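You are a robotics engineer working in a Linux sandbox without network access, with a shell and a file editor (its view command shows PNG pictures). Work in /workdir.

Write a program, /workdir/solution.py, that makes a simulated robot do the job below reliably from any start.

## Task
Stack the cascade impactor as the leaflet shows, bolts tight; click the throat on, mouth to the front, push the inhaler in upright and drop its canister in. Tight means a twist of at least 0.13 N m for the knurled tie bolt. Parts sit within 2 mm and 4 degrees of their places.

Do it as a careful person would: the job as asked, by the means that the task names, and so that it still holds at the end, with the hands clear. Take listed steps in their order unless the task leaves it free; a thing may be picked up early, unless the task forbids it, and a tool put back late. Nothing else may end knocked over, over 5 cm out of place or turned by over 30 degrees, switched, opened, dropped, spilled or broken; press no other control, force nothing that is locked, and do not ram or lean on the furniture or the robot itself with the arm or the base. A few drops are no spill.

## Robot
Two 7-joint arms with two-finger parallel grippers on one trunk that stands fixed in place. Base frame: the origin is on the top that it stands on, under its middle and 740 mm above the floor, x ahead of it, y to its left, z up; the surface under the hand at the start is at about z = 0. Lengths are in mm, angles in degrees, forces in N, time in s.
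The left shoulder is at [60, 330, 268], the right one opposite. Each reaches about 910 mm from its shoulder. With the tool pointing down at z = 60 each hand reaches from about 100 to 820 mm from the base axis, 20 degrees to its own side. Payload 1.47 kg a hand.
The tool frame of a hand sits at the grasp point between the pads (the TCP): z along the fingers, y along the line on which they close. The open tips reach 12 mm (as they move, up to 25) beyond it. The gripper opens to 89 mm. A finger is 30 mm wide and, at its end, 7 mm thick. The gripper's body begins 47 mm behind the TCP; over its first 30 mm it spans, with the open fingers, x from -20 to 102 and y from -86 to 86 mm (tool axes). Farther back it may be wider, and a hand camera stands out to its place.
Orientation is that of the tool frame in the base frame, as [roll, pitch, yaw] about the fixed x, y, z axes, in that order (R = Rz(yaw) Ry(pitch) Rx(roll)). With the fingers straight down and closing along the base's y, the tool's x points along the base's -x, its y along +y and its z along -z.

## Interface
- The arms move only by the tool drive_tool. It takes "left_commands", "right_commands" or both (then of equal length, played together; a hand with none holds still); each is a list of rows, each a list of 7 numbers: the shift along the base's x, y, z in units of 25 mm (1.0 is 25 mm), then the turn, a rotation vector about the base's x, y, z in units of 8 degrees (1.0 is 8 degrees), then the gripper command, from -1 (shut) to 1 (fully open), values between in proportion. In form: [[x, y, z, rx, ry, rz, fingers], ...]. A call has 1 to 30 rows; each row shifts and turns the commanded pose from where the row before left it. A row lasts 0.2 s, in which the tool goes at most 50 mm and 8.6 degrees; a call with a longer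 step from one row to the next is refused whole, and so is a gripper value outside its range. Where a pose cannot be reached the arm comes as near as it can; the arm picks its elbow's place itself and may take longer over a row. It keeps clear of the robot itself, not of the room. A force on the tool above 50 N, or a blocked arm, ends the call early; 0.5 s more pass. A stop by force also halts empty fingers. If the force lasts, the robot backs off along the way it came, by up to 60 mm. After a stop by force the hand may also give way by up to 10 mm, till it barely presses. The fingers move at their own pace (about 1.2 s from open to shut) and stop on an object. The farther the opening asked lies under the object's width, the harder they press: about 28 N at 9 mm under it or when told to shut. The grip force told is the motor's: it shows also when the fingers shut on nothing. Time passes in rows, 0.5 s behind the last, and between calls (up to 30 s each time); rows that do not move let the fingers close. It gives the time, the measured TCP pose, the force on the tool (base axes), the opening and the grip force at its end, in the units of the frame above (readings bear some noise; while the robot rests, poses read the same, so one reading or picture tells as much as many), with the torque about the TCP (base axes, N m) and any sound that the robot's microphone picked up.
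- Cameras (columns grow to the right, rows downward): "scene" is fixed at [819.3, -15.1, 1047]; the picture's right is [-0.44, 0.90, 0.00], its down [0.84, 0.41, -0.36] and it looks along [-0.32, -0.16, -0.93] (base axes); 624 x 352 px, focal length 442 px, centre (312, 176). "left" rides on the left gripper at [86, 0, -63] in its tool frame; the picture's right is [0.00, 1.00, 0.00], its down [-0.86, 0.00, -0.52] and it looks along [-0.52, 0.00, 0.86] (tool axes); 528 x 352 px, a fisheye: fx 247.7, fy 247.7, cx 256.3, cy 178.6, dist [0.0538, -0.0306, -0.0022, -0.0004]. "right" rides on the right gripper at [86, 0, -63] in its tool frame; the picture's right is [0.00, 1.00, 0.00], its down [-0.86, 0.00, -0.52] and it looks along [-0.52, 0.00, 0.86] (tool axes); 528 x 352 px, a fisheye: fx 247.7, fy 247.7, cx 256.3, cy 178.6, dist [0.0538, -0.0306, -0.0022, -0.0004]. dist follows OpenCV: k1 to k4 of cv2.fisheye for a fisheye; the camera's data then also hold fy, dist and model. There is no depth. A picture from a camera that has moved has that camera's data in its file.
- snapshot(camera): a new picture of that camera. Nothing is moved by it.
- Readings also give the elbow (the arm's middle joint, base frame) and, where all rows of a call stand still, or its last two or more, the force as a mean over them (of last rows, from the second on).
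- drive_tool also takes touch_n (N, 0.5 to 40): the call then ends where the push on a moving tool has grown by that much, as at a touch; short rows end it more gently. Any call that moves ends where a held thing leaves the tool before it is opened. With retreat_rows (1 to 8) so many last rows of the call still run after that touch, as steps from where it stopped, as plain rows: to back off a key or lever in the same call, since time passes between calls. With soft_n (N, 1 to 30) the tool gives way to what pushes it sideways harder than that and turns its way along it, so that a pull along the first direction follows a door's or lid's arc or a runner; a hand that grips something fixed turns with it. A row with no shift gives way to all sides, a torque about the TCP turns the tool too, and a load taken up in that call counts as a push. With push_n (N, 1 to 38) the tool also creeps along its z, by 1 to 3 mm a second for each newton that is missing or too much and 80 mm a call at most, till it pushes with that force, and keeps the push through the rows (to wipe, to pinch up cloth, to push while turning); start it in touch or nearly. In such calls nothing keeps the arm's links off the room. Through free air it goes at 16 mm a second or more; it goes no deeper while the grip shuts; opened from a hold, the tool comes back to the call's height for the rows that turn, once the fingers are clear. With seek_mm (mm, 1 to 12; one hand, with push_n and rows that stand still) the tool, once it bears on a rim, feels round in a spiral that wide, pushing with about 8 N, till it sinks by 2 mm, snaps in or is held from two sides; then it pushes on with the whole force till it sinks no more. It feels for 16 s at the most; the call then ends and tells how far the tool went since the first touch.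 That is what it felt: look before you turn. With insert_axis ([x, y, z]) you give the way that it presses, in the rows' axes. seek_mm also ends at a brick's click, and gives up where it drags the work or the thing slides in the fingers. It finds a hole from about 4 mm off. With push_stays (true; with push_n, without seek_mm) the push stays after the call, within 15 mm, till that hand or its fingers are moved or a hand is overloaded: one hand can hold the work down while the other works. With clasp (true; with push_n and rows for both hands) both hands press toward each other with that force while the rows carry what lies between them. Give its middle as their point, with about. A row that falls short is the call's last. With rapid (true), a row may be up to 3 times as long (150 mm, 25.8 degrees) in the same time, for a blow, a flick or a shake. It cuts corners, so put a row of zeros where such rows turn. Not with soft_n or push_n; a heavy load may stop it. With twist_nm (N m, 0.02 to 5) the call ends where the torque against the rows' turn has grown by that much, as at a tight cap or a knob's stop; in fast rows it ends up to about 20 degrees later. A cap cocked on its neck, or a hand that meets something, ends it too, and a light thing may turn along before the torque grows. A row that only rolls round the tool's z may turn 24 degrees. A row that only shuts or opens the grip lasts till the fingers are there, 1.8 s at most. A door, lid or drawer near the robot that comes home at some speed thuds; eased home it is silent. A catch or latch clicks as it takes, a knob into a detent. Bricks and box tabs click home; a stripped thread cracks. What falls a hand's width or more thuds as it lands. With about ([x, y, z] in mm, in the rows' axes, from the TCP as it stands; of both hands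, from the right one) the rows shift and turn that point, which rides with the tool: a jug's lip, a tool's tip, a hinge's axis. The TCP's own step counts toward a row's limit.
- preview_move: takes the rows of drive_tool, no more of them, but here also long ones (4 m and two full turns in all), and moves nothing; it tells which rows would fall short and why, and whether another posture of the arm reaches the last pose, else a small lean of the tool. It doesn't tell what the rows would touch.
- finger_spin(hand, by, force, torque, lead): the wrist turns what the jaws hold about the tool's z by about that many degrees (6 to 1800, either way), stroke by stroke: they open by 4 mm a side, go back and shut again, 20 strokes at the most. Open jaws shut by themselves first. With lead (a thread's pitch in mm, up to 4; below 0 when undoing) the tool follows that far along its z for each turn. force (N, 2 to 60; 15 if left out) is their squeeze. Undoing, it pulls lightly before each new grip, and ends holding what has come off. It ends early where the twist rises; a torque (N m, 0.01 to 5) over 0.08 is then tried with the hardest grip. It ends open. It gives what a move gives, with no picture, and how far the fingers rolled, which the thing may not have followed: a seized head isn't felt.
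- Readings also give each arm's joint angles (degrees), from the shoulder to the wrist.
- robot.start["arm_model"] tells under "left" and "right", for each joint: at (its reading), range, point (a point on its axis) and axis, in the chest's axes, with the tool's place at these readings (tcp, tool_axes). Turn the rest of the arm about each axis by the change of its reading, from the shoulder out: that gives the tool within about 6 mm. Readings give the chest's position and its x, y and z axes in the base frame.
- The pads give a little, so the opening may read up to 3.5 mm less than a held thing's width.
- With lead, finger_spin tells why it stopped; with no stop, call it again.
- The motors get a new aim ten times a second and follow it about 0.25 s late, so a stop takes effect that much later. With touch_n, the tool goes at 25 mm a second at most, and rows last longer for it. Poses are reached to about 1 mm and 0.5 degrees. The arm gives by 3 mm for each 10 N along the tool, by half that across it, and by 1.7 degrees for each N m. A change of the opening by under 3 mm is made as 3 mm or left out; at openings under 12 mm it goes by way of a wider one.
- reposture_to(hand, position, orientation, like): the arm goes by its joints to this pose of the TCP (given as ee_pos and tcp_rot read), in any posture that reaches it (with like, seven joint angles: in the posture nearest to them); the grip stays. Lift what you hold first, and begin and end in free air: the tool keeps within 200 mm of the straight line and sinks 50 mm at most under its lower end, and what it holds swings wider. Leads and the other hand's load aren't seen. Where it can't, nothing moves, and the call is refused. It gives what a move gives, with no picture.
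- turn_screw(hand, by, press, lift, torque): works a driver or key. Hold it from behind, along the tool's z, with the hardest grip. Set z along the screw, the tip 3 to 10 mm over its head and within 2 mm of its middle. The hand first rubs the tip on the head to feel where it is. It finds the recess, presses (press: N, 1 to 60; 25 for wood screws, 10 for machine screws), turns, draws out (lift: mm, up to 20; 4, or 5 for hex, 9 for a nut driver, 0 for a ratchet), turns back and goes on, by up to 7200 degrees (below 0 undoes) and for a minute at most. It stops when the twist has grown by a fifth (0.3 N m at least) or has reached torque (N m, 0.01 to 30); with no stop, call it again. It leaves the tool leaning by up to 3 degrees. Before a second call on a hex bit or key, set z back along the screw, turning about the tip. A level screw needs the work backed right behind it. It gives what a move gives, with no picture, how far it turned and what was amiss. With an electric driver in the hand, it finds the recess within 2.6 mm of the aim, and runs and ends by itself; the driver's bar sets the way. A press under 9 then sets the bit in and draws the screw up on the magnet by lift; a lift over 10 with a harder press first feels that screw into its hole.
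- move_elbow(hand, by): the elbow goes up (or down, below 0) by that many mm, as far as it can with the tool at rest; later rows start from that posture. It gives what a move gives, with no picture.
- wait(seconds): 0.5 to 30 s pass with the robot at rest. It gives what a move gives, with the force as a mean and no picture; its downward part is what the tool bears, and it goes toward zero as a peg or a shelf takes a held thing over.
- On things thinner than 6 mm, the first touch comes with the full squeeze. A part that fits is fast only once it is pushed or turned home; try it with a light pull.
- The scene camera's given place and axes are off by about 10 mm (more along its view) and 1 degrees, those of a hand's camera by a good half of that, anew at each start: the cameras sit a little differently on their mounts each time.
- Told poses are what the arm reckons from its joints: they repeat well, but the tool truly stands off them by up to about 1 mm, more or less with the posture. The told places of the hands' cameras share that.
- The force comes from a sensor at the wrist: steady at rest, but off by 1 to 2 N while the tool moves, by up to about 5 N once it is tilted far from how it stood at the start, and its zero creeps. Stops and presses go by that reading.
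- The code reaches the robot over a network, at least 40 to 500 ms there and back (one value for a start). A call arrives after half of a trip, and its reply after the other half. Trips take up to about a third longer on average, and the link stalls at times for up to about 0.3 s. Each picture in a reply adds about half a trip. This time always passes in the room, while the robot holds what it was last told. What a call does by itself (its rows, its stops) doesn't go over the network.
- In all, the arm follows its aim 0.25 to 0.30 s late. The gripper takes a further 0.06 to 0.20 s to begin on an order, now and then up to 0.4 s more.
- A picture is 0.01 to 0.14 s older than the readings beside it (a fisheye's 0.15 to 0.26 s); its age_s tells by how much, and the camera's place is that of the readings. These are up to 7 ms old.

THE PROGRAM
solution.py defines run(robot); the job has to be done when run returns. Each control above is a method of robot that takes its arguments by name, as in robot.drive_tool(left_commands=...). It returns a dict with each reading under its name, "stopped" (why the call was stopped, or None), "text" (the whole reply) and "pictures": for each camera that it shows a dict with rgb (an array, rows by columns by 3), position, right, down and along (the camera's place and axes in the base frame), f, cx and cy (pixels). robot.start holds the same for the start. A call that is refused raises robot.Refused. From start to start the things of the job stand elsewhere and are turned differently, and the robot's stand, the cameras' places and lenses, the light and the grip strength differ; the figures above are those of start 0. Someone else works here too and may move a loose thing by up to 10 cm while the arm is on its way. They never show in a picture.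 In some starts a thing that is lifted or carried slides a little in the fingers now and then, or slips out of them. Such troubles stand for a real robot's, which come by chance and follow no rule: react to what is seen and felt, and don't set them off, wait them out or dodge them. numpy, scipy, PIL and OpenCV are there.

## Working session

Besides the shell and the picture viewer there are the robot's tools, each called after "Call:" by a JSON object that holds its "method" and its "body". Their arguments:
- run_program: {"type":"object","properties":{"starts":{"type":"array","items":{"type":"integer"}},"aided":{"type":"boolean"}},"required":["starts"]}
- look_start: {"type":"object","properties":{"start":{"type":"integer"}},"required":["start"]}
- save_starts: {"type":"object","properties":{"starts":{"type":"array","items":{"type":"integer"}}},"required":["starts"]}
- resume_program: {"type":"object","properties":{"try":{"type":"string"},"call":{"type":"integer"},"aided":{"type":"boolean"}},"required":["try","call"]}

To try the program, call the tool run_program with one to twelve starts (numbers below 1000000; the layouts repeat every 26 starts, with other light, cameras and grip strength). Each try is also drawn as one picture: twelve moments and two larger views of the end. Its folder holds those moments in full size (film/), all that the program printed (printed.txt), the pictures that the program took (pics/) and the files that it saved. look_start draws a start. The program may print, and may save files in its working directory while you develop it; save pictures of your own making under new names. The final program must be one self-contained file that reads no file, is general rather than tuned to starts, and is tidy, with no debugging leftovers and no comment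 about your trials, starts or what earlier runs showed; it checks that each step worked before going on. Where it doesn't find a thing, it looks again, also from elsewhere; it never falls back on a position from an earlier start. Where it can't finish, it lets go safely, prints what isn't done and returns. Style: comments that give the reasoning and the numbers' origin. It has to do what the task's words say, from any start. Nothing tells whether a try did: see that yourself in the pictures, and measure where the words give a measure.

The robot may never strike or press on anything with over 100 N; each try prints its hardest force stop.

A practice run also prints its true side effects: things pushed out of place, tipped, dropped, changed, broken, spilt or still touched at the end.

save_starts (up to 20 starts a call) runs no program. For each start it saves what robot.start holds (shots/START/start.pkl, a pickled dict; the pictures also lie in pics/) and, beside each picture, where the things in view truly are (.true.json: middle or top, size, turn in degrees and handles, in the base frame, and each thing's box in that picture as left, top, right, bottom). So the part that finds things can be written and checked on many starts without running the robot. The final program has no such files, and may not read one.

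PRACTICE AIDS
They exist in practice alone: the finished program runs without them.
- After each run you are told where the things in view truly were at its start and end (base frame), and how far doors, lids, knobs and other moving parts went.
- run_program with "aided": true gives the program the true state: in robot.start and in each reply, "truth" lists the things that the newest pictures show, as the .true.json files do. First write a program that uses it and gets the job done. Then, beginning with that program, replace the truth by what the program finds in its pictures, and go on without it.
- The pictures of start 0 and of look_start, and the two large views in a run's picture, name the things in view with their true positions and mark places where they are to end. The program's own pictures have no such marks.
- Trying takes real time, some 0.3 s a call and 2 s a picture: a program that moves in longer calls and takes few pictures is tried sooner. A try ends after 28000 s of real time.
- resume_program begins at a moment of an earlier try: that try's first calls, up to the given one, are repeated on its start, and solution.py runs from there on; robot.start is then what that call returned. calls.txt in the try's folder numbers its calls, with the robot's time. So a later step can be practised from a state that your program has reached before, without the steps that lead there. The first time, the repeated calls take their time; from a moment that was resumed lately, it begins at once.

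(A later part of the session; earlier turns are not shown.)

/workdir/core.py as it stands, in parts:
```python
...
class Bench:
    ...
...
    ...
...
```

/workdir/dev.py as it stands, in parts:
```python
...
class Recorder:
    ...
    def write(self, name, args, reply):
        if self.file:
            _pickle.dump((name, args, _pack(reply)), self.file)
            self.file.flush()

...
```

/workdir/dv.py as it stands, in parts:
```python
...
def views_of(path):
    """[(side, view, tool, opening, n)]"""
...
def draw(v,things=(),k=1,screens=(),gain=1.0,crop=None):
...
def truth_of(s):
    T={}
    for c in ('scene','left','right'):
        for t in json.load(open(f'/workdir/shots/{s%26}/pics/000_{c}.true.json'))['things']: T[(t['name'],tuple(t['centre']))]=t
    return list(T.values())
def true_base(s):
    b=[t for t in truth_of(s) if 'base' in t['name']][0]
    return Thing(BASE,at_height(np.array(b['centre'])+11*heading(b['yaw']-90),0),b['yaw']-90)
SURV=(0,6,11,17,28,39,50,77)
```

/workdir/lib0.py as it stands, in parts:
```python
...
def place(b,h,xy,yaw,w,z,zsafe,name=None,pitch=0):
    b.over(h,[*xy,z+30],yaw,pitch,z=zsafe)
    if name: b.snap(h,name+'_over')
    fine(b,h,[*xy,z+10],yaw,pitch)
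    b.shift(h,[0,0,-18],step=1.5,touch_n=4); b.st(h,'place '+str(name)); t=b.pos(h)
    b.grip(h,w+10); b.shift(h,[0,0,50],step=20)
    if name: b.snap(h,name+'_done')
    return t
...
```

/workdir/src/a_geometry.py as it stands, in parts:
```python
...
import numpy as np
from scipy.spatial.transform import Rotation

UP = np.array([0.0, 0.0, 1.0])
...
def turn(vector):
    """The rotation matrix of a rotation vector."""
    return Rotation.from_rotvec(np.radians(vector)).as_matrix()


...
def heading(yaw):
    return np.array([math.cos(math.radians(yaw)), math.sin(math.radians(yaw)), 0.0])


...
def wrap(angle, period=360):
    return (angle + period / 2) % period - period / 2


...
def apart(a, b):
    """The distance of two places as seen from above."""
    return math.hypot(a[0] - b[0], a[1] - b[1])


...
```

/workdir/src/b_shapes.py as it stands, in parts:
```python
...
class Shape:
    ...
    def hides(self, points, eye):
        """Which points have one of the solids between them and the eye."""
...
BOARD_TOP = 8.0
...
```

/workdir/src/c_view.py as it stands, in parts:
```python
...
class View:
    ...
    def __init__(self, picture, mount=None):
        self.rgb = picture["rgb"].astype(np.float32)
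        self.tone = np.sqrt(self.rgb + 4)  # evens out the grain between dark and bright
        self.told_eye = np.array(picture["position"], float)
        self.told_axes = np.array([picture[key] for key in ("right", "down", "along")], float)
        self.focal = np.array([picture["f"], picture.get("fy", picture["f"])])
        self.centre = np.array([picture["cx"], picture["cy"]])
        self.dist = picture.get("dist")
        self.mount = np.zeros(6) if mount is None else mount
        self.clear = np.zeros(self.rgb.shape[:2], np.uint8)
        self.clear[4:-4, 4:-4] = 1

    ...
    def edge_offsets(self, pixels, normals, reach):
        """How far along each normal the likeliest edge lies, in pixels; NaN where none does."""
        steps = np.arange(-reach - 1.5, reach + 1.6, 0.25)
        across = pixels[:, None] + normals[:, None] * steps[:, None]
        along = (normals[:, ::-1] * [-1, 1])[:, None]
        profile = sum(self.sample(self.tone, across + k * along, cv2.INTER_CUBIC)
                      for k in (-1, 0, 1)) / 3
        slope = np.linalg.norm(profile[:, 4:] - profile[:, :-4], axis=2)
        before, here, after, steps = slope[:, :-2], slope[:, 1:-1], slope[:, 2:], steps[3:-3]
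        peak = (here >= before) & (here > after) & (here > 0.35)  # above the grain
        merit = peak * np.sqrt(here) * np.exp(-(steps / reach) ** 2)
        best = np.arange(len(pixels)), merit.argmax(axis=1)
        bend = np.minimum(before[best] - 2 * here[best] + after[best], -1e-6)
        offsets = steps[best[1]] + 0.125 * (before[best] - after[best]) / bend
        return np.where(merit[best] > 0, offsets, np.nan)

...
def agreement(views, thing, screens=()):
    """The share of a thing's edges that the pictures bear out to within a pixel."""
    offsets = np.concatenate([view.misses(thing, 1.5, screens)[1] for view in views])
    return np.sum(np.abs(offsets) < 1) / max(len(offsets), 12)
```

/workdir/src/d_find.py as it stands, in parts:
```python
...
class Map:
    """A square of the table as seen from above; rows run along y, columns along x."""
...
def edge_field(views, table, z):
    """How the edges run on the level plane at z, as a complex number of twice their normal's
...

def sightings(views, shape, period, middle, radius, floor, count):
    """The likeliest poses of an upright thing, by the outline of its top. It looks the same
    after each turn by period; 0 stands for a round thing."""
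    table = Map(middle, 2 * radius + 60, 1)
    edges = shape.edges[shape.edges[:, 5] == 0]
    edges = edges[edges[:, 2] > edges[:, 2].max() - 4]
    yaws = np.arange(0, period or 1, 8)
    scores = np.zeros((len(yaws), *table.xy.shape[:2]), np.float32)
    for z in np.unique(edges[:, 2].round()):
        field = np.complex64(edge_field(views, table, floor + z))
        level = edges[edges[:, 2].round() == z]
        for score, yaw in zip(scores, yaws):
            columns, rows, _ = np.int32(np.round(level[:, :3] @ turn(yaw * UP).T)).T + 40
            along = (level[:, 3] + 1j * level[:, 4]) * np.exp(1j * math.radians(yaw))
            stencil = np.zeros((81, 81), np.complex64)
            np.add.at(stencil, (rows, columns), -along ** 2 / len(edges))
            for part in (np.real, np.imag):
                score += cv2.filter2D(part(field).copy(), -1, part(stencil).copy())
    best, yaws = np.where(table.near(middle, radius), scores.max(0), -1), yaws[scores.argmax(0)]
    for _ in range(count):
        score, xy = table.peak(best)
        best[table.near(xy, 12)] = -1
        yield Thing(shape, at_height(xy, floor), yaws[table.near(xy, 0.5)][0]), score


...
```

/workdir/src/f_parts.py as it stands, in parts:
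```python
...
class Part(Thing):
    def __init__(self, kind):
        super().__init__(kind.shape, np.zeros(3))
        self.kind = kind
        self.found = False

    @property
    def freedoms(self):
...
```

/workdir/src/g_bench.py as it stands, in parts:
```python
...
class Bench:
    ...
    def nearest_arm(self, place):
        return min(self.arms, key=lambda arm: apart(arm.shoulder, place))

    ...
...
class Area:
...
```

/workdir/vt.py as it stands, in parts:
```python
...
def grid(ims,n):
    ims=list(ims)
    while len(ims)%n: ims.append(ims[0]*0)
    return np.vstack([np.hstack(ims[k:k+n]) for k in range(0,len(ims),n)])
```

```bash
            arm.asked = FULL_OPENING
        views = []
        for roll in sorted(rolls, reverse=bool(arm.roll_now() > 0)):
            yaw = arm.outward_yaw(middle) + roll
            pose = Pose(at_height(middle - 0.08 * z * heading(yaw), z), attitude(yaw))
            while arm.spare_reach(pose) < 40:
                pose = pose.shifted(10 * heading(arm.outward_yaw(pose.place)))
            arm.travel(pose, z if views else max(z, 240))
            views.append(arm.look())
        return views

    def survey(self):
        """Finds the boards and the base from afar; then each hand looks over one board and the
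        base, which also tells how its camera truly sits; then the parts are found."""
        self.find_plates()
        self.boards.sort(key=lambda board: -board.place[1])
        areas = []
        for arm, board in zip(self.arms, self.boards):
            views = self.look_around(arm, board.place, 265, (-110, 0, 110))
            close = self.look_around(arm, self.stack.place, 125, (-70, 70))
            self.calibrate(arm, views + close, board)
            areas.append(Area(self, arm, views, board.place, 180, [BOARD_TOP]))
        for part in self.loose:
            if not self.locate(part, areas):
                self.search(part)

    def find_plates(self):
        views, middle = [View(self.robot.start["pictures"]["scene"])], np.array([400, -50, 0])
        for _ in range(3):
            plates, scores = [], []
            for shape in (BOARD, BOARD, BASE):
                plate, score = find_plate(views, shape, middle, 450, plates)
                plates, scores = plates + [plate], scores + [score]
            trace("plates", np.array(scores))  #DEV
            if min(scores) > 0.45:
                *self.boards, self.stack = plates
                return
            for arm in self.arms:  # an arm may be in the way
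                arm.park()
            views = [View(self.robot.snapshot(camera="scene")["pictures"]["scene"])]
        raise Trouble("the boards and the base were not found")

    def calibrate(self, arm, views, board):
        """Corrects the camera's mount till the board and the base stand at one place each in all
        the views. Edges can be mistaken at first, so the best of several beginnings is kept."""
        rough = [find_plate(views, BOARD, board.place, 60)[0],
                 find_plate(views, BASE, self.stack.place, 130)[0]]
        results = []
        for offset in np.vstack([np.zeros(3), 6 * np.eye(3), -6 * np.eye(3)]):
            arm.mount[:] = [*offset, 0, 0, 0]
            plates = [Thing(plate.shape, plate.place, plate.yaw) for plate in rough]
            fit(views, [(plate, SLIDE_AND_TURN) for plate in plates], (14, 10, 7, 5, 3, 2, 1.5),
                mount=arm.mount)
            results.append((sum(agreement(views, plate) for plate in plates) / 2,
                            arm.mount.copy(), plates))
        score, arm.mount[:], plates = max(results, key=lambda result: result[0])
        trace("calibrated", arm.side, arm.mount, np.array([r[0] for r in results]), plates[1].place, plates[1].yaw)  #DEV
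        if score < 0.5:
            raise Trouble(f"the {arm.side} camera's pictures do not fit the board and the base")
        board.put(plates[0])
        self.stack.put(plates[1])
        surface = board.point(lattice(((-115, 115), (-115, 115), (BOARD_TOP, BOARD_TOP)), 20))
        arm.grey = np.median(np.vstack([view.colours(surface) for view in views]), axis=0)

    def has_colours(self, arm, views, thing, kind):
        for patch, names in kind.colours:
            colours = colours_on(views, thing, patch)
            if len(colours) < 5 or colour_name(np.percentile(colours, 20, 0) / arm.grey) not in names:
                return False
        return True

    def locate(self, part, areas):
        """Takes the likeliest sighting that has the part's colours and is not another thing."""
        others = self.things(without=part)
        seen = [(score, thing, area) for area in areas for thing, score in area.sightings(part.kind)]
        for score, thing, area in sorted(seen, key=lambda sighting: -sighting[0]):
            if all(apart(thing.place, other.place) > 28 for other in others) and self.has_colours(
                    area.arm, area.views, thing, part.kind):
                part.put(thing)
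                part.found = True
                trace("located", part.kind.name, part.place, part.yaw, score, agreement(area.views, thing))  #DEV
                return True
        return False

    def search(self, part):
        """Looks for a part: round its last place, then over the boards and round the base."""
        part.found = False
        places = [part.place] if part.place.any() else []
        places += [thing.place for thing in (*self.boards, self.stack)]
        for z, rolls in ((250, (-75, 0, 75)), (300, (-125, -40, 40, 125))):
            for place in places:
                trace("search", part.kind.name, place)  #DEV
                arm = self.nearest_arm(place)
                views = self.look_around(arm, place, z, rolls)
                if self.locate(part, [Area(self, arm, views, place, 190, [BOARD_TOP, 0.0])]):
                    return
        raise Trouble(f"the {part.kind.name} was not found")


class Area:
    """Some views of a stretch of the table, and the upright things that they seem to show."""

    def __init__(self, bench, arm, views, middle, radius, floors):
        self.bench, self.arm, self.views = bench, arm, views
        self.middle, self.radius, self.floors = middle, radius, floors
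        self.seen = {}

    def sightings(self, kind):
        if kind.shape not in self.seen:
            self.seen[kind.shape] = [sighting for floor in self.floors
                                     for sighting in self.standing_on(floor, kind)]
        return self.seen[kind.shape]

    def standing_on(self, floor, kind):
        for thing, score in sightings(self.views, kind.shape, kind.period, self.middle,
                                      self.radius, floor, 12):
            if score > 0.5 and self.bench.floor_at(thing.place) == floor:
                fit(self.views, [(thing, SLIDE_AND_TURN if kind.period else SLIDE)], (3, 2, 1.5))
                if agreement(self.views, thing) > 0.5:
                    yield thing, score
E
cat > src/h_job.py <<'E'


# ---------------------------------------------------------------------------
# Taking a part and bringing it to its seat
# ---------------------------------------------------------------------------

class Handling(Bench):
    def awkwardness(self, arm, tool, part, lift):
        """What it costs to have the tool there, and higher by lift: crowding by other things,
        a nearly straight arm, and a wrist near the end of its roll."""
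        spare = min(arm.spare_reach(tool), arm.spare_reach(tool.shifted(lift * UP)))
        roll = abs(arm.roll(tool))
        if spare < 14 or roll > 165:
            return math.inf
        points = tool.point(underside(part.kind.width + 12))
        near = [thing for thing in self.things(without=part) + [self.trunk]
                if apart(thing.place, tool.place) < 220]
        gaps = np.concatenate([[8]] + [thing.shape.gaps(thing.own(points)) for thing in near])
        return np.sum(np.maximum(8 - gaps, 0) ** 2) + (max(45 - spare, 0) / 10) ** 2 + (roll / 110) ** 4

    def plan(self, part, seat):
        """Chooses the arm, the grasp and the part's spin in its seat, as upright as may be."""
        seat.spin = 0
        home = seat.pose(length(seat.way))
        height = max(self.clear_height(part.place, home.place, part), home.place[2])
        spins = range(0, 360, part.kind.period or 15)
        best = (math.inf,)
        for lean in (0, 6, -6, 12, -12, 18, -18, 24, -24):
            for arm in self.arms:
                toll = (lean / 6) ** 2 + (0 if arm is self.nearest_arm(part.place) else 6)
                if toll >= best[0]:
                    continue
                there = {}
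                for twist in part.kind.twists:
                    grasp = part.grasp(twist, lean)
                    here = toll + self.awkwardness(arm, part @ grasp, part, height - part.place[2])
                    for spin in spins if here < best[0] else ():
                        yaw = (twist + spin) % 360
                        if yaw not in there:
                            tool = seat.pose() @ Pose(np.zeros(3), turn(spin * UP)) @ grasp
                            out = seat.pose(length(seat.way)) @ Pose(np.zeros(3), turn(spin * UP)) @ grasp
                            there[yaw] = self.awkwardness(arm, tool, part, 0) + max(
                                0 if arm.spare_reach(out.shifted((height - home.place[2]) * UP)) > 14 else math.inf, 0)
                        if here + there[yaw] < best[0]:
                            best = (here + there[yaw], arm, grasp, spin)
                            info = (lean, twist, here, there[yaw])  #DEV
        if best[0] > 400:
            raise Trouble(f"neither hand can take the {part.kind.name} to its place")
        _, arm, grasp, seat.spin = best
        trace("plan", part.kind.name, arm.side, info, seat.spin, height)  #DEV
        return arm, grasp

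    def confirm(self, arm, part):
        """Whether a new picture shows the part where it is thought to be; refines its pose."""
        views, before = [arm.look()], part.place
        screens = self.things(without=part)
        fit(views, [(part, part.freedoms)], (6, 4, 2, 1.5), screens)
        trace("   confirm", part.place - before, part.yaw, agreement(views, part, screens), self.has_colours(arm, views, part, part.kind))  #DEV
        return agreement(views, part, screens) > 0.55 and self.has_colours(arm, views, part, part.kind)

    def take(self, part, seat):
        """Grips the part; looks for it anew where it is not, or no longer, at its place."""
        for _ in range(6):
            if not part.found:
                self.search(part)
            arm, grasp = self.plan(part, seat)
            self.use(arm).asked = part.kind.width + 14
            over = part.shape.top - part.kind.tips
            hover = (part @ grasp).shifted(max(over + 25, 75 - part.place[2] - part.kind.tips) * UP)
            arm.travel(hover, self.clear_height(arm.tool.place, part.place) + 25)
            part.found = self.confirm(arm, part)
            if not part.found:
                continue
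            arm.go((part @ grasp).shifted((over + 10) * UP), within=0.8)
            if not arm.move(part @ grasp, pace=5, touch_n=6):
                arm.set_opening(0)
                trace("   gripped", arm.opening, float(arm.reading("grip_force")), arm.tool.place - (part @ grasp).place)  #DEV
                if abs(arm.opening - part.kind.width) < 2 and self.confirm(arm, part):
                    arm.held, arm.grip = part, arm.tool.inverse @ part
                    trace("   grip", arm.grip.place - grasp.inverse.place)  #DEV
                    return arm
                arm.set_opening(part.kind.width + 14)
            arm.rise(hover.place[2], pace=15)
        raise Trouble(f"the {part.kind.name} could not be gripped")

    def carry(self, arm, seat):
        part = arm.held
        hover = seat.pose(length(seat.way))
        height = self.clear_height(part.place, hover.place, part)
        if part.shape is SLEEVED_BOLT:
            self.sleeves.append(Thing(SLEEVE, part.place))
            part.shape = BOLT
            arm.shift((SLEEVE.top + 8) * UP, pace=10)
        arm.travel(hover @ arm.grip.inverse, height + arm.tool.place[2] - part.place[2])

    def see_stack(self, arm, view):
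        """Refines the pose of the stack; the fittings go along. Returns whether it is borne out."""
        before, screens = self.stack.inverse, self.fittings + ([arm.held] if arm.held else [])
        fit([view], [(self.stack, SLIDE_AND_TURN)], (6, 4, 2, 1.5), screens)
        for fitting in self.fittings:
            fitting.put(self.stack @ before @ fitting)
        trace("   stack", self.stack.place[:2], self.stack.yaw, agreement([view], self.stack, screens))  #DEV
        return agreement([view], self.stack, screens) > 0.5

    def see_load(self, arm, view):
        """Measures how the part lies in the fingers now."""
        part, tool = arm.held, arm.tool
        free = Thing(part.shape, part.place)  #DEV
        free.put(part)  #DEV
        fit([view], [(free, np.array([[*tool.axes[:, k], 0, 0, 0] for k in range(3)] + [[0, 0, 0, *tool.axes[:, 1]]]))], (6, 4, 2, 1.5))  #DEV
        before = arm.grip  #DEV
        fit([view], [(part, part.freedoms)], (3, 2, 1.5))
        arm.grip = tool.inverse @ part
        trace("   load", arm.grip.place - before.place, turn_between(before.axes, arm.grip.axes), agreement([view], part), "free", (tool.inverse @ free).place - before.place, turn_between(before.axes, (tool.inverse @ free).axes)[1], agreement([view], free))  #DEV

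    def line_up(self, arm, seat, out):
        """Brings the part to `out` mm before its seat. One picture shows both, so the errors of
        the camera's place fall out."""
        for _ in range(4):
            view = arm.look()
            self.see_load(arm, view)
            if not self.see_stack(arm, view):
                raise Trouble("the stack is not where it was")
            if seat.host is not self.stack:
                self.see_fitting(view, seat.host, [arm.held])
            hover = seat.pose(length(seat.way)) @ arm.grip.inverse
            if length(hover.place - arm.tool.place) < 3:
                arm.go(seat.pose(out) @ arm.grip.inverse, within=0.5, pace=10)
                return
            arm.go(hover, within=1)
        raise Trouble(f"the {arm.held.kind.name} could not be lined up")

    def see_fitting(self, view, part, screens=()):
        freedoms = part.freedoms
        if part is self.inhaler:  # it sags in the throat, and its yaw is hidden
            freedoms = np.vstack([SLIDE, [0, 0, 0, *part.axes[:, 1]]])
        screens = [*screens, *(thing for thing in (self.stack, *self.fittings) if thing is not part)]
        fit([view], [(part, freedoms)], (4, 3, 2, 1.5), screens)
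        trace("   fitting", part.kind.name, self.stack.own(part.place), turn_between(self.stack.axes, part.axes) @ self.stack.axes, agreement([view], part, screens))  #DEV
        return agreement([view], part, screens) > 0.5

    def short_of(self, seat, part):
        """How many mm the part still has to go."""
        return float((seat.host.own(part.place) - seat.place) @ seat.way / length(seat.way))

    def feel_home(self, arm, seat, pace, force, beyond=3.0, **options):
        """Moves the part along its way till it touches. Returns how far it then is from home."""
        part = arm.held
        way = seat.pose(0).place - seat.pose(1).place
        arm.shift(way * (self.short_of(seat, part) + beyond), pace, touch_n=force, **options)
        trace("   felt", seat.host.own(part.place) - seat.place, arm.reading("force"))  #DEV
        return self.short_of(seat, part)

    def install(self, part, seat, insert):
        """Takes a part to its seat, has `insert` put it in, lets go and checks by a picture."""
        for _ in range(4):
            try:
                arm = self.take(part, seat)
                self.carry(arm, seat)
                self.seat_part(arm, seat, insert)
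            except Lost:
                print(f"The {part.kind.name} slipped out of the fingers.")
                part.found = False
                continue
            arm.let_go(10)
            arm.shift((part.shape.top - part.kind.tips + 25) * UP, pace=15)
            view = arm.look()
            self.see_stack(arm, view)
            if self.see_fitting(view, part) and apart(part.place, seat.pose().place) < 2:
                self.loose.remove(part)
                return
        raise Trouble(f"the {part.kind.name} is not in its place")

    def seat_part(self, arm, seat, insert):
        for _ in range(4):
            if insert(arm, seat):
                return
            arm.go(seat.pose(length(seat.way)) @ arm.grip.inverse, pace=10)
        raise Trouble(f"the {arm.held.kind.name} does not go home")


# ---------------------------------------------------------------------------
# The job
# ---------------------------------------------------------------------------

class Job(Handling):
    def steps(self):
        """The leaflet's steps, in its order."""
        yield "find the parts", self.survey
        for number, stage in enumerate(self.stages):
            level = FIRST_LEVEL + number * STAGE_RISE
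            yield (f"put the {'cup' if number else 'filter'} under the {stage.kind.name}",
                   lambda: self.stack_up(self.next_cup() if number else self.filter, level))
            yield f"stack the {stage.kind.name}", lambda: self.stack_up(stage, level)
        yield "put the cone on", lambda: self.stack_up(self.cone, CONE_LEVEL)
        yield "put the bolts in", self.put_bolts_in
        yield "tighten the bolts", self.tighten_bolts
        yield "click the throat on", self.fit_throat
        yield "push the inhaler in", self.fit_inhaler
        yield "drop the canister in", self.fit_canister

    def next_cup(self):
        """The cups are all alike; those by the hand that has just worked come first."""
        return min((cup for cup in self.cups if cup in self.loose), key=lambda cup: cup.place[1])

    def stack_up(self, part, level):
        def insert(arm, seat):
            self.line_up(arm, seat, 8)
            return abs(self.feel_home(arm, seat, 1.5, 4)) < 1.6  # on a rim it stays 3 mm high

        seat = Seat(self.stack, np.array([0, 0, level]), max(22, 60 - level) * UP)
        self.install(part, seat, insert)
        self.stack.shape += part.shape.moved(z=level)

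    def put_bolts_in(self):
        def insert(arm, seat):
            self.line_up(arm, seat, ear + 4)
            arm.shift(-14 * UP, 2, touch_n=4)
            if self.short_of(seat, arm.held) > ear - 7:
                return False
            arm.shift((self.short_of(seat, arm.held) - 9) * -UP, 5, touch_n=5)
            return self.feel_home(arm, seat, 2, 4) < 1.6

        ear = EAR_TOP - BOLT_REST
        for bolt, side in zip(sorted(self.bolts, key=lambda bolt: -length(bolt.place)), (-1, 1)):
            seat = Seat(self.stack, np.array([0, side * POST_Y, BOLT_REST]), (ear + 10) * UP)
            self.install(bolt, seat, insert)
            self.fittings.append(bolt)

    def reach_round(self, bolt):
        """Sets the open fingers round a bolt's head, coming down beside the cone's neck."""
        arm = self.use(max(self.arms, key=lambda arm: -apart(arm.shoulder, self.stack.place)))
        yaw = min((self.stack.yaw + 90, self.stack.yaw - 90),
                  key=lambda yaw: abs(wrap(yaw - arm.outward_yaw(bolt.place))))
        arm.asked = SPIN_OPENING
        arm.travel(Pose(at_height(bolt.place, SPIN_HEIGHT + 30), attitude(yaw)), SPIN_HEIGHT + 30)
        view = arm.look()
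        self.see_stack(arm, view)
        self.see_fitting(view, bolt)
        goal = Pose(at_height(bolt.place, SPIN_HEIGHT), attitude(yaw))
        arm.go(goal.shifted(18 * UP), within=0.6)
        if arm.move(goal, pace=5, touch_n=5):
            raise Trouble("the fingers do not get round a bolt's head")
        return arm

    def wind_back(self, arm, bolt):
        """Opens, and rolls anticlockwise to where the wrist has room for a stroke."""
        arm.asked = SPIN_OPENING
        angle = 135 - arm.roll_now()
        count = math.ceil(abs(angle) / 22.5)
        way = at_height(bolt.place, SPIN_HEIGHT) - arm.tool.place
        arm.drive([np.zeros(6)] + [[0, 0, 0, 0, 0, angle / count]] * count + [[*way, 0, 0, 0]])

    def leave(self, arm):
        arm.set_opening(SPIN_OPENING)
        arm.shift(30 * UP, pace=15)

    def run_down(self, bolt):
        arm = self.reach_round(bolt)
        for stroke in range(14):
            self.wind_back(arm, bolt)
            zero = arm.reading("ft_torque")[2]  #DEV
            arm.asked = BOLT_KIND.width - 4.8
            stopped = arm.drive([np.zeros(6)] + [[0, 0, 0, 0, 0, -22.5]] * 12, twist_nm=0.12)
            trace("   stroke", stroke, arm.roll_now(), arm.reading("ft_torque")[2] - zero, arm.reading("force"), arm.opening, float(arm.reading("grip_force")), arm.tool.place - at_height(bolt.place, SPIN_HEIGHT))  #DEV
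            if stopped and stroke > 5:
                self.leave(arm)
                bolt.place[2] = BOLT_REST - 6
                return
        raise Trouble("a bolt does not seat")

    def tighten(self, bolt, wanted):
        arm = self.reach_round(bolt)
        self.wind_back(arm, bolt)
        zero = arm.reading("ft_torque")[2]
        arm.set_opening(0)
        twists = []
        for _ in range(17):
            arm.drive([[0, 0, 0, 0, 0, -5]] * 3 + [np.zeros(6)])
            twists.append(arm.reading("ft_torque")[2] - zero)
            if min(twists[-2:]) > wanted and len(twists) > 1:
                break
        trace("   twists", np.array(twists), arm.reading("force"), float(arm.reading("grip_force")))  #DEV
        self.leave(arm)
        return np.mean(twists[-2:])

    def tighten_bolts(self):
        for bolt in self.bolts:
            self.run_down(bolt)
        for bolt in self.bolts:
            self.tighten(bolt, 0.09)
        for bolt in self.bolts:
            if self.tighten(bolt, 0.17) < 0.13:
                print("A bolt is not tight.")

    def fit_throat(self):
        def insert(arm, seat):
            self.line_up(arm, seat, 20)
            if self.feel_home(arm, seat, 2, 4) > 3:
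                return False
            for force in (10, 18, 23, 28):
                arm.stand(8, push_n=force, soft_n=2)
                trace("   pushed", force, self.short_of(seat, arm.held), arm.reading("force"))  #DEV
                if "snap" in str(arm.reply.get("heard")):
                    return True
            return False

        self.install(self.throat, Seat(self.stack, np.array([0, 0, THROAT_LEVEL]), 26 * UP), insert)
        self.fittings.append(self.throat)

    def fit_inhaler(self):
        def insert(arm, seat):
            self.line_up(arm, seat, 20)
            return self.feel_home(arm, seat, 1.5, 2, beyond=0.5, soft_n=1) < 1.5

        self.install(self.inhaler, Seat(self.throat, np.array([50.3, 0, 23.9]), [26, 0, 0]), insert)
        self.fittings.append(self.inhaler)

    def fit_canister(self):
        def insert(arm, seat):
            self.line_up(arm, seat, 45)
            return self.feel_home(arm, seat, 2, 3, beyond=-3) < 12

        self.install(self.canister, Seat(self.inhaler, np.array([0, 0, 15.5]), 51 * UP), insert)
        self.fittings.append(self.canister)


CONE_LEVEL = FIRST_LEVEL + 6 * STAGE_RISE
EAR_TOP = CONE_LEVEL + 14
BOLT_REST = 49.0
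THROAT_LEVEL = 147.3
SPIN_HEIGHT = 181.3
SPIN_OPENING = 27.5


def run(robot):
    job = Job(robot)
    steps = job.steps()
    try:
        for name, step in steps:
            trace("STEP", name)  #DEV
            step()
    except (Trouble, robot.Refused) as trouble:
        print(f"Stopped: {trouble}.")
        print("Not done:", "; ".join([name] + [name for name, _ in steps]))
        return
    for arm in job.arms:
        arm.park()
    print("The impactor is assembled.")
E
cat > build.sh <<'E'
#!/bin/bash
# build.sh: core.py (with dev lines), solution.py (dev harness); build.sh final: the clean program
cd /workdir; cat src/[a-y]_*.py > core.py
if [ "$1" = final ]; then grep -v '#DEV' core.py > solution.py; else cat core.py dev.py > solution.py; [ -n "$1" ] && sed -i "s|^RESUME = None|RESUME = ('/workdir/runs/$1/log.pkl', $2)|" solution.py; fi; true
E
sed -i 's/^def run(robot): pass$//' dv.py
./build.sh; python3 -c "import solution"; wc -l core.py
cat > t10.py <<'E'
exec(open('dv.py').read())
# dry test of survey logic on the recorded survey views
class FakeRobot: pass
def trace(*a): print(*[('%.2f'%x if isinstance(x,float) else x) for x in a])
for s in (39,6):
    st,V=views_of(f'runs/018_start{s}/log.pkl'); r=FakeRobot(); r.start=st; J=Job(r)
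    J.find_plates(); J.boards.sort(key=lambda b:-b.place[1]); areas=[]; t0=time.time()
    for arm,board,W in zip(J.arms,J.boards,(V[:5],V[5:])):
        for v in W: v.mount=arm.mount
        J.calibrate(arm,W,board); areas.append(Area(J,arm,W[:3],board.place,180,[BOARD_TOP]))
    print(time.time()-t0)
    for p in J.loose:
        if not J.locate(p,areas): print('MISSING',p.kind.name)
    print(time.time()-t0)
    for p,pl,w in ((J.filter,20,40),(J.stages[0],20,40),(J.cone,128,22)):
        J.plan(p,Seat(J.stack,np.array([0,0,pl]),w*UP)); print(time.time()-t0)
E
python3 t10.py
```

```text
1273 core.py
plates [0.8  0.75 1.  ]
calibrated left [-1.85 -1.08  8.97 -0.42 -0.05  0.2 ] [0.77 0.77 0.77 0.77 0.77 0.77 0.76] [547.22 -60.46   0.  ] -31.80
calibrated right [ -0.68   0.02 -11.77   0.98   0.7   -0.06] [0.78 0.73 0.73 0.79 0.78 0.76 0.78] [542.18 -58.42   0.  ] -31.50
3.0120651721954346
located purple stage [ 461.68 -393.37    8.  ] 0.00 0.78 0.81
located blue stage [ 551.52 -383.09    8.  ] 0.00 0.81 0.73
located green stage [ 450.6  -308.29    8.  ] 0.00 0.80 0.79
located yellow stage [ 524.84 -210.      8.  ] 0.00 0.82 0.79
located orange stage [ 439.04 -221.07    8.  ] 0.00 0.81 0.72
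located red stage [ 536.77 -296.55    8.  ] 0.00 0.83 0.78
located cone [427.15 137.25   8.  ] -251.49 0.62 0.62
located throat [407.92 233.98   8.  ] 2.10 0.84 0.84
located inhaler [532.12 116.39   8.  ] -246.71 0.87 0.70
located bolt [406.13 297.24   8.  ] 0.00 0.83 0.88
located bolt [466.22 298.61   8.  ] 0.00 0.78 0.88
located canister [525.45 213.91   8.  ] 0.00 0.97 0.86
located filter [598.26 241.32   8.  ] 0.00 0.99 0.88
located cup [599.8  173.33   8.  ] 0.00 0.97 0.90
located cup [601.43 104.88   8.  ] 0.00 0.95 0.88
located cup [ 638.34 -370.21    8.  ] 0.00 0.90 0.82
located cup [ 625.45 -283.05    8.  ] 0.00 0.88 0.77
located cup [ 613.53 -198.51    8.  ] 0.00 0.88 0.76
14.912878274917603
plan filter left (0, 165, np.float64(7.026914436052152e-06), np.float64(0.052504637935149104)) 315 79.10
14.94613790512085
plan purple stage right (0, 165, np.float64(9.217321031141542e-06), np.float64(4.731019941257169e-09)) 75 75
14.976826667785645
plan cone left (0, 90, np.float64(0.03108963364933261), np.float64(0.3187954487612506)) 0 150.00
14.9800283908844
plates [0.74 0.56 0.8 ]
calibrated left [ 2.79 -3.09 -4.32 -0.23 -0.36  0.46] [0.83 0.83 0.82 0.83 0.82 0.83 0.83] [368.61 -90.08   0.  ] 47.50
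calibrated right [  3.14  -2.59 -11.18  -0.57  -0.46   0.41] [0.87 0.87 0.88 0.87 0.87 0.87 0.87] [368.19 -89.84   0.  ] 47.46
3.102872848510742
located purple stage [ 549.67 -414.47    8.  ] 0.00 0.88 0.93
located blue stage [ 614.59 -355.74    8.  ] 0.00 0.90 0.96
located green stage [ 491.57 -350.38    8.  ] 0.00 0.90 0.91
located yellow stage [ 498.59 -227.76    8.  ] 0.00 0.91 0.85
located orange stage [ 433.68 -286.27    8.  ] 0.00 0.90 0.95
located red stage [ 556.34 -291.7     8.  ] 0.00 0.95 0.97
located cone [189.79 -37.85   8.  ] -254.35 0.81 0.75
located throat [109.53  18.72   8.  ] 44.49 0.81 0.90
located inhaler [279.86  19.11   8.  ] -74.65 0.85 0.74
located bolt [108.26 105.49   8.  ] 0.00 0.79 0.95
MISSING bolt
located canister [208.63  84.67   8.  ] 0.00 0.97 0.91
located filter [242.23 154.17   8.  ] 0.00 0.98 0.83
located cup [ 678.48 -296.11    8.  ] 0.00 0.98 0.94
located cup [ 621.18 -232.89    8.  ] 0.00 0.97 0.86
located cup [289.92 106.17   8.  ] 0.00 0.97 0.90
located cup [337.7   58.03   8.  ] 0.00 0.97 0.89
located cup [ 563.89 -169.63    8.  ] 0.00 0.96 0.93
15.008123397827148
plan filter left (0, 135, np.float64(7.974110018638576e-09), np.float64(1.4690533688492046e-06)) 300 79.10
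15.051228046417236
plan purple stage right (0, 165, np.float64(5.048930475786927e-06), np.float64(0.04427657592290587)) 315 75
15.08393406867981
plan cone right (0, 90, np.float64(0.044011233144324695), np.float64(0.2862342786568523)) 0 150.00
15.09229302406311
```

```bash
cd /workdir && cat > t11.py <<'E'
exec(open('dv.py').read())
class FakeRobot: pass
def trace(*a): print(*[('%.2f'%x if isinstance(x,float) else x) for x in a])
st,V=views_of(f'runs/018_start39/log.pkl'); r=FakeRobot(); r.start=st; J=Job(r)
J.find_plates(); J.boards.sort(key=lambda b:-b.place[1])
for arm,board,W in zip(J.arms,J.boards,(V[:5],V[5:])):
    for v in W: v.mount=arm.mount
    J.calibrate(arm,W,board)
cv2.imwrite('v/a.png',vt.grid([draw(v,[board,J.stack],1) for v in W]+[draw(W[3],[J.stack],3,crop=(J.stack.place,528,352))],3))
print([ (round(agreement([v],board),2),round(agreement([v],J.stack),2)) for v in W])
E
python3 t11.py
```

```text
plates [0.8  0.75 1.  ]
calibrated left [-1.85 -1.08  8.97 -0.42 -0.05  0.2 ] [0.77 0.77 0.77 0.77 0.77 0.77 0.76] [547.22 -60.46   0.  ] -31.80
calibrated right [ -0.68   0.02 -11.77   0.98   0.7   -0.06] [0.78 0.73 0.73 0.79 0.78 0.76 0.78] [542.18 -58.42   0.  ] -31.50
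[(np.float64(0.83), np.float64(0.87)), (np.float64(0.91), np.float64(0.93)), (np.float64(0.69), np.float64(0.6)), (np.float64(0.72), np.float64(0.53)), (np.float64(0.75), np.float64(0.82))]
```

View /workdir/v/a.png

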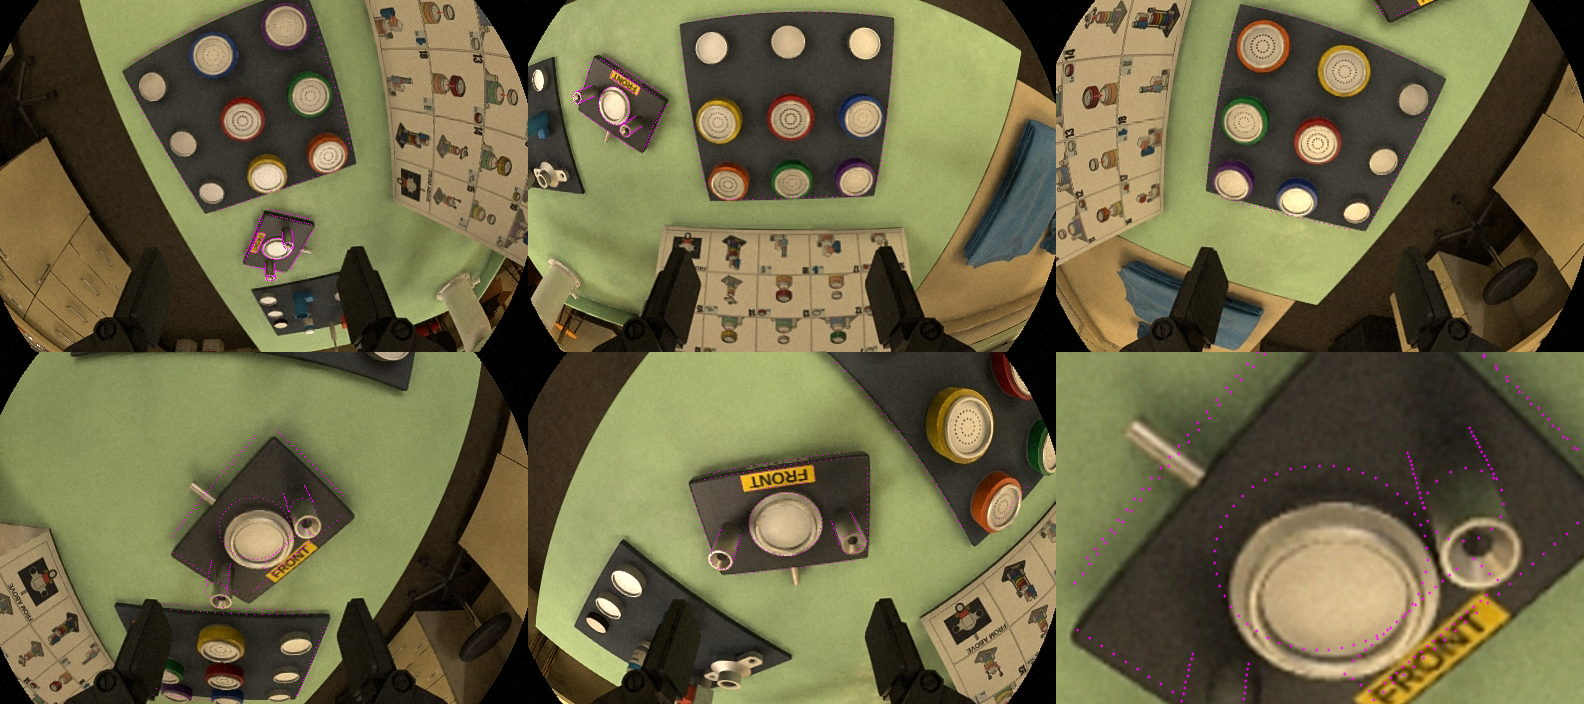

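```bash
cd /workdir && python3 - <<'E'
s=open('src/c_view.py').read()
s=s.replace('''        self.told_eye =''','''        smooth = cv2.blur(self.tone, (1, 3))
        self.grain = np.median(np.linalg.norm(np.diff(smooth, axis=1), axis=2))
        self.told_eye =''')
s=s.replace("(here > 0.35)  # above the grain","(here > 0.1 + 2.5 * self.grain)")
open('src/c_view.py','w').write(s)
s=open('src/g_bench.py').read()
s=s.replace("(14, 10, 7, 5, 3, 2, 1.5),","(24, 18, 13, 9, 6, 4, 2, 1.5),")
s=s.replace('''                part.found = True
''','''                part.found, part.finder = True, area.arm
''')
open('src/g_bench.py','w').write(s)
s=open('src/f_parts.py').read()
s=s.replace('''        self.found = False
''','''        self.found = False
        self.finder = None  # the arm that found it
''')
open('src/f_parts.py','w').write(s)
s=open('src/h_job.py').read()
s=s.replace("arm is self.nearest_arm(part.place) else 6","arm is part.finder else 6")
open('src/h_job.py','w').write(s)
s=open('src/a_geometry.py').read()
s=s.replace("from scipy.spatial","from scipy.fft import fft2, ifft2, next_fast_len\nfrom scipy.spatial")
open('src/a_geometry.py','w').write(s)
s=open('src/d_find.py').read()
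old=s[s.index('def sightings'):s.index("    best, yaws = np.where")]
new='''def sightings(views, shape, period, middle, radius, floor, count):
    """The likeliest poses of an upright thing, by those level edges that show from most sides.
    It looks the same after each turn by period; 0 stands for a round thing."""
    table = Map(middle, next_fast_len(int(2 * radius) + 80), 1)
    edges = shape.edges[shape.edges[:, 5] == 0]
    hidden = [shape.hides(edges[:, :3], 130 * heading(a) + 320 * UP) for a in range(0, 360, 45)]
    edges = edges[np.mean(hidden, axis=0) < 0.3]
    fields = {z: fft2(np.complex64(edge_field(views, table, floor + z)))
              for z in np.unique(edges[:, 2].round())}
    yaws, scores = np.arange(0, period or 1, 6), []
    for yaw in yaws:
        product = 0
        for z, field in fields.items():
            level = edges[edges[:, 2].round() == z]
            columns, rows, _ = np.int32(np.round(level[:, :3] @ turn(yaw * UP).T)).T
            along = (level[:, 3] + 1j * level[:, 4]) * np.exp(1j * math.radians(yaw))
            stencil = np.zeros_like(field)
            np.add.at(stencil, (rows, columns), -along ** 2 / len(edges))
            product += field * fft2(stencil).conj()
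        scores.append(ifft2(product).real)
    scores = np.array(scores)
'''
s=s.replace(old,new)
open('src/d_find.py','w').write(s)
E
./build.sh
cat > t10.py <<'E'
exec(open('dv.py').read())
class FakeRobot: pass
LOG=[]
def trace(*a):
    if a[0]=='located': LOG.append(a)
    elif a[0]=='calibrated': print(a[1],a[2].round(1),a[3],(a[4]-tb.place)[:2].round(1),round(wrap(a[5]-tb.yaw),1))
for s in SURV:
    tb=true_base(s); LOG.clear()
    st,V=views_of(f'runs/018_start{s}/log.pkl'); r=FakeRobot(); r.start=st; J=Job(r)
    print(s,'grain %.2f %.2f'%(V[0].grain,V[5].grain))
    J.find_plates(); J.boards.sort(key=lambda b:-b.place[1]); areas=[]; t0=time.time()
    for arm,board,W in zip(J.arms,J.boards,(V[:5],V[5:])):
        for v in W: v.mount=arm.mount
        J.calibrate(arm,W,board); areas.append(Area(J,arm,W[:3],board.place,180,[BOARD_TOP]))
    for p in J.loose:
        if not J.locate(p,areas): print('MISSING',p.kind.name)
    o={}
    for _,n,pl,yaw,sc,ag in LOG: o.setdefault(n.split()[-1],[]).append((sc,ag))
    err=max(min(apart(t['centre'],p.place) for t in truth_of(s)) for p in J.stages+J.cups+[J.filter,J.cone,J.canister])
    print('  ',' '.join('%s %.2f/%.2f'%(k[:4],*np.min(v,0)) for k,v in o.items()),'err %.1f'%err,[round(wrap(p.yaw-J.boards[0].yaw,p.kind.period),1) for p in (J.cone,J.throat,J.inhaler)],'%.1fs'%(time.time()-t0))
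E
python3 t10.py
```

```text
0 grain 0.09 0.10
left [-5.7  3.7  1.5 -0.5 -0.4 -0.1] [0.81 0.81 0.82 0.81 0.81 0.81 0.81] [-0.1  0.8] 0.1
right [  5.6  -0.1 -10.6   0.4   0.3   0.3] [0.85 0.85 0.85 0.85 0.85 0.85 0.85] [0.7 0. ] -0.2
   stag 0.87/0.88 cone 0.74/0.80 thro 0.85/0.87 inha 0.81/0.87 bolt 0.55/0.90 cani 0.98/0.81 filt 0.99/0.89 cup 0.96/0.89 err 1.4 [0.1, 0.3, -0.7] 11.0s
6 grain 0.21 0.16
left [ 2.8 -3.1 -4.4 -0.2 -0.4  0.5] [0.79 0.79 0.79 0.79 0.79 0.79 0.79] [0.3 0.8] -0.5
right [  3.1  -2.6 -11.2  -0.6  -0.5   0.4] [0.85 0.85 0.85 0.85 0.85 0.85 0.85] [-0.2  1. ] -0.5
MISSING bolt
   stag 0.88/0.85 cone 0.82/0.85 thro 0.83/0.89 inha 0.81/0.88 bolt 0.62/0.91 cani 0.97/0.88 filt 0.98/0.83 cup 0.96/0.83 err 1.5 [-0.1, -0.3, 0.4] 10.0s
11 grain 0.14 0.20
left [-2.8  1.7 -7.9 -0.7  0.7  0.2] [0.78 0.78 0.78 0.78 0.78 0.78 0.78] [0.4 0.4] 0.1
right [-0.  -1.2 -1.3  0.1 -0.3 -0.1] [0.75 0.75 0.75 0.75 0.75 0.75 0.75] [-0.1  0.3] 0.3
MISSING bolt
   stag 0.88/0.85 cone 0.82/0.85 thro 0.85/0.90 inha 0.80/0.92 bolt 0.59/0.93 cani 0.96/0.89 filt 0.99/0.88 cup 0.96/0.84 err 1.4 [-0.0, -0.1, 0.0] 10.5s
17 grain 0.07 0.10
left [ 6.1 -3.8  9.4  0.4  0.2 -0. ] [0.77 0.77 0.77 0.77 0.77 0.77 0.77] [-0.7  0.1] 0.4
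right [-2.9  2.4  5.5 -0.1  0.8 -0.3] [0.8 0.8 0.8 0.8 0.8 0.8 0.8] [ 0.6 -1. ] 0.3
MISSING bolt
MISSING bolt
   stag 0.89/0.84 cone 0.82/0.84 thro 0.87/0.85 inha 0.83/0.83 cani 0.97/0.81 filt 0.99/0.78 cup 0.96/0.79 err 2.4 [0.1, 0.8, 0.3] 9.6s
28 grain 0.08 0.16
left [ 3.2 -3.6  2.2  0.1  0.  -0.2] [0.85 0.85 0.85 0.85 0.86 0.85 0.85] [-0.2  0.2] -0.2
right [-3.8  0.7 -4.5  0.2 -0.7 -0. ] [0.75 0.75 0.75 0.75 0.75 0.75 0.75] [-0.   0.2] -0.2
   stag 0.88/0.88 cone 0.78/0.90 thro 0.83/0.85 inha 0.84/0.92 bolt 0.53/0.93 cani 0.98/0.88 filt 0.98/0.96 cup 0.97/0.76 err 1.1 [-0.1, 1.0, -1.5] 9.4s
39 grain 0.09 0.22
left [-1.8 -1.1  9.  -0.4 -0.1  0.2] [0.77 0.78 0.77 0.77 0.78 0.77 0.78] [1.9 0.4] 0.2
right [ 1.2 -9.8 -9.6 -0.4  0.1  0.2] [0.77 0.77 0.77 0.77 0.77 0.77 0.77] [ 0.6 -0.8] 0.1
   stag 0.87/0.89 cone 0.72/0.85 thro 0.83/0.85 inha 0.83/0.86 bolt 0.52/0.88 cani 0.97/0.86 filt 0.99/0.88 cup 0.96/0.86 err 2.4 [0.1, 0.9, -1.8] 9.4s
50 grain 0.10 0.19
left [4.9 1.7 3.5 0.1 0.6 0.1] [0.78 0.77 0.78 0.78 0.77 0.77 0.77] [ 0.2 -0.6] 0.3
right [ 0.2  7.3 -4.6 -0.1 -0.1  0.2] [0.76 0.76 0.76 0.76 0.76 0.76 0.76] [ 0.5 -0.7] 0.2
   stag 0.86/0.73 cone 0.75/0.81 thro 0.80/0.84 inha 0.82/0.82 bolt 0.54/0.86 cani 0.94/0.73 filt 0.98/0.78 cup 0.96/0.59 err 1.4 [0.0, 1.0, -0.4] 9.9s
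77 grain 0.20 0.15
left [ 3.4  0.4 -8.2 -0.2 -0.4  0.1] [0.71 0.71 0.71 0.71 0.71 0.71 0.71] [-0.2 -0.1] -0.4
right [-2.8 -1.2 -5.7  0.   0.3 -0.4] [0.86 0.86 0.85 0.86 0.86 0.85 0.86] [-0.3 -0.3] -0.1
MISSING filter
   stag 0.83/0.84 cone 0.71/0.77 thro 0.72/0.78 inha 0.77/0.75 bolt 0.56/0.77 cani 0.96/0.74 cup 0.93/0.64 err 471.8 [0.0, -0.2, -1.2] 9.9s
```

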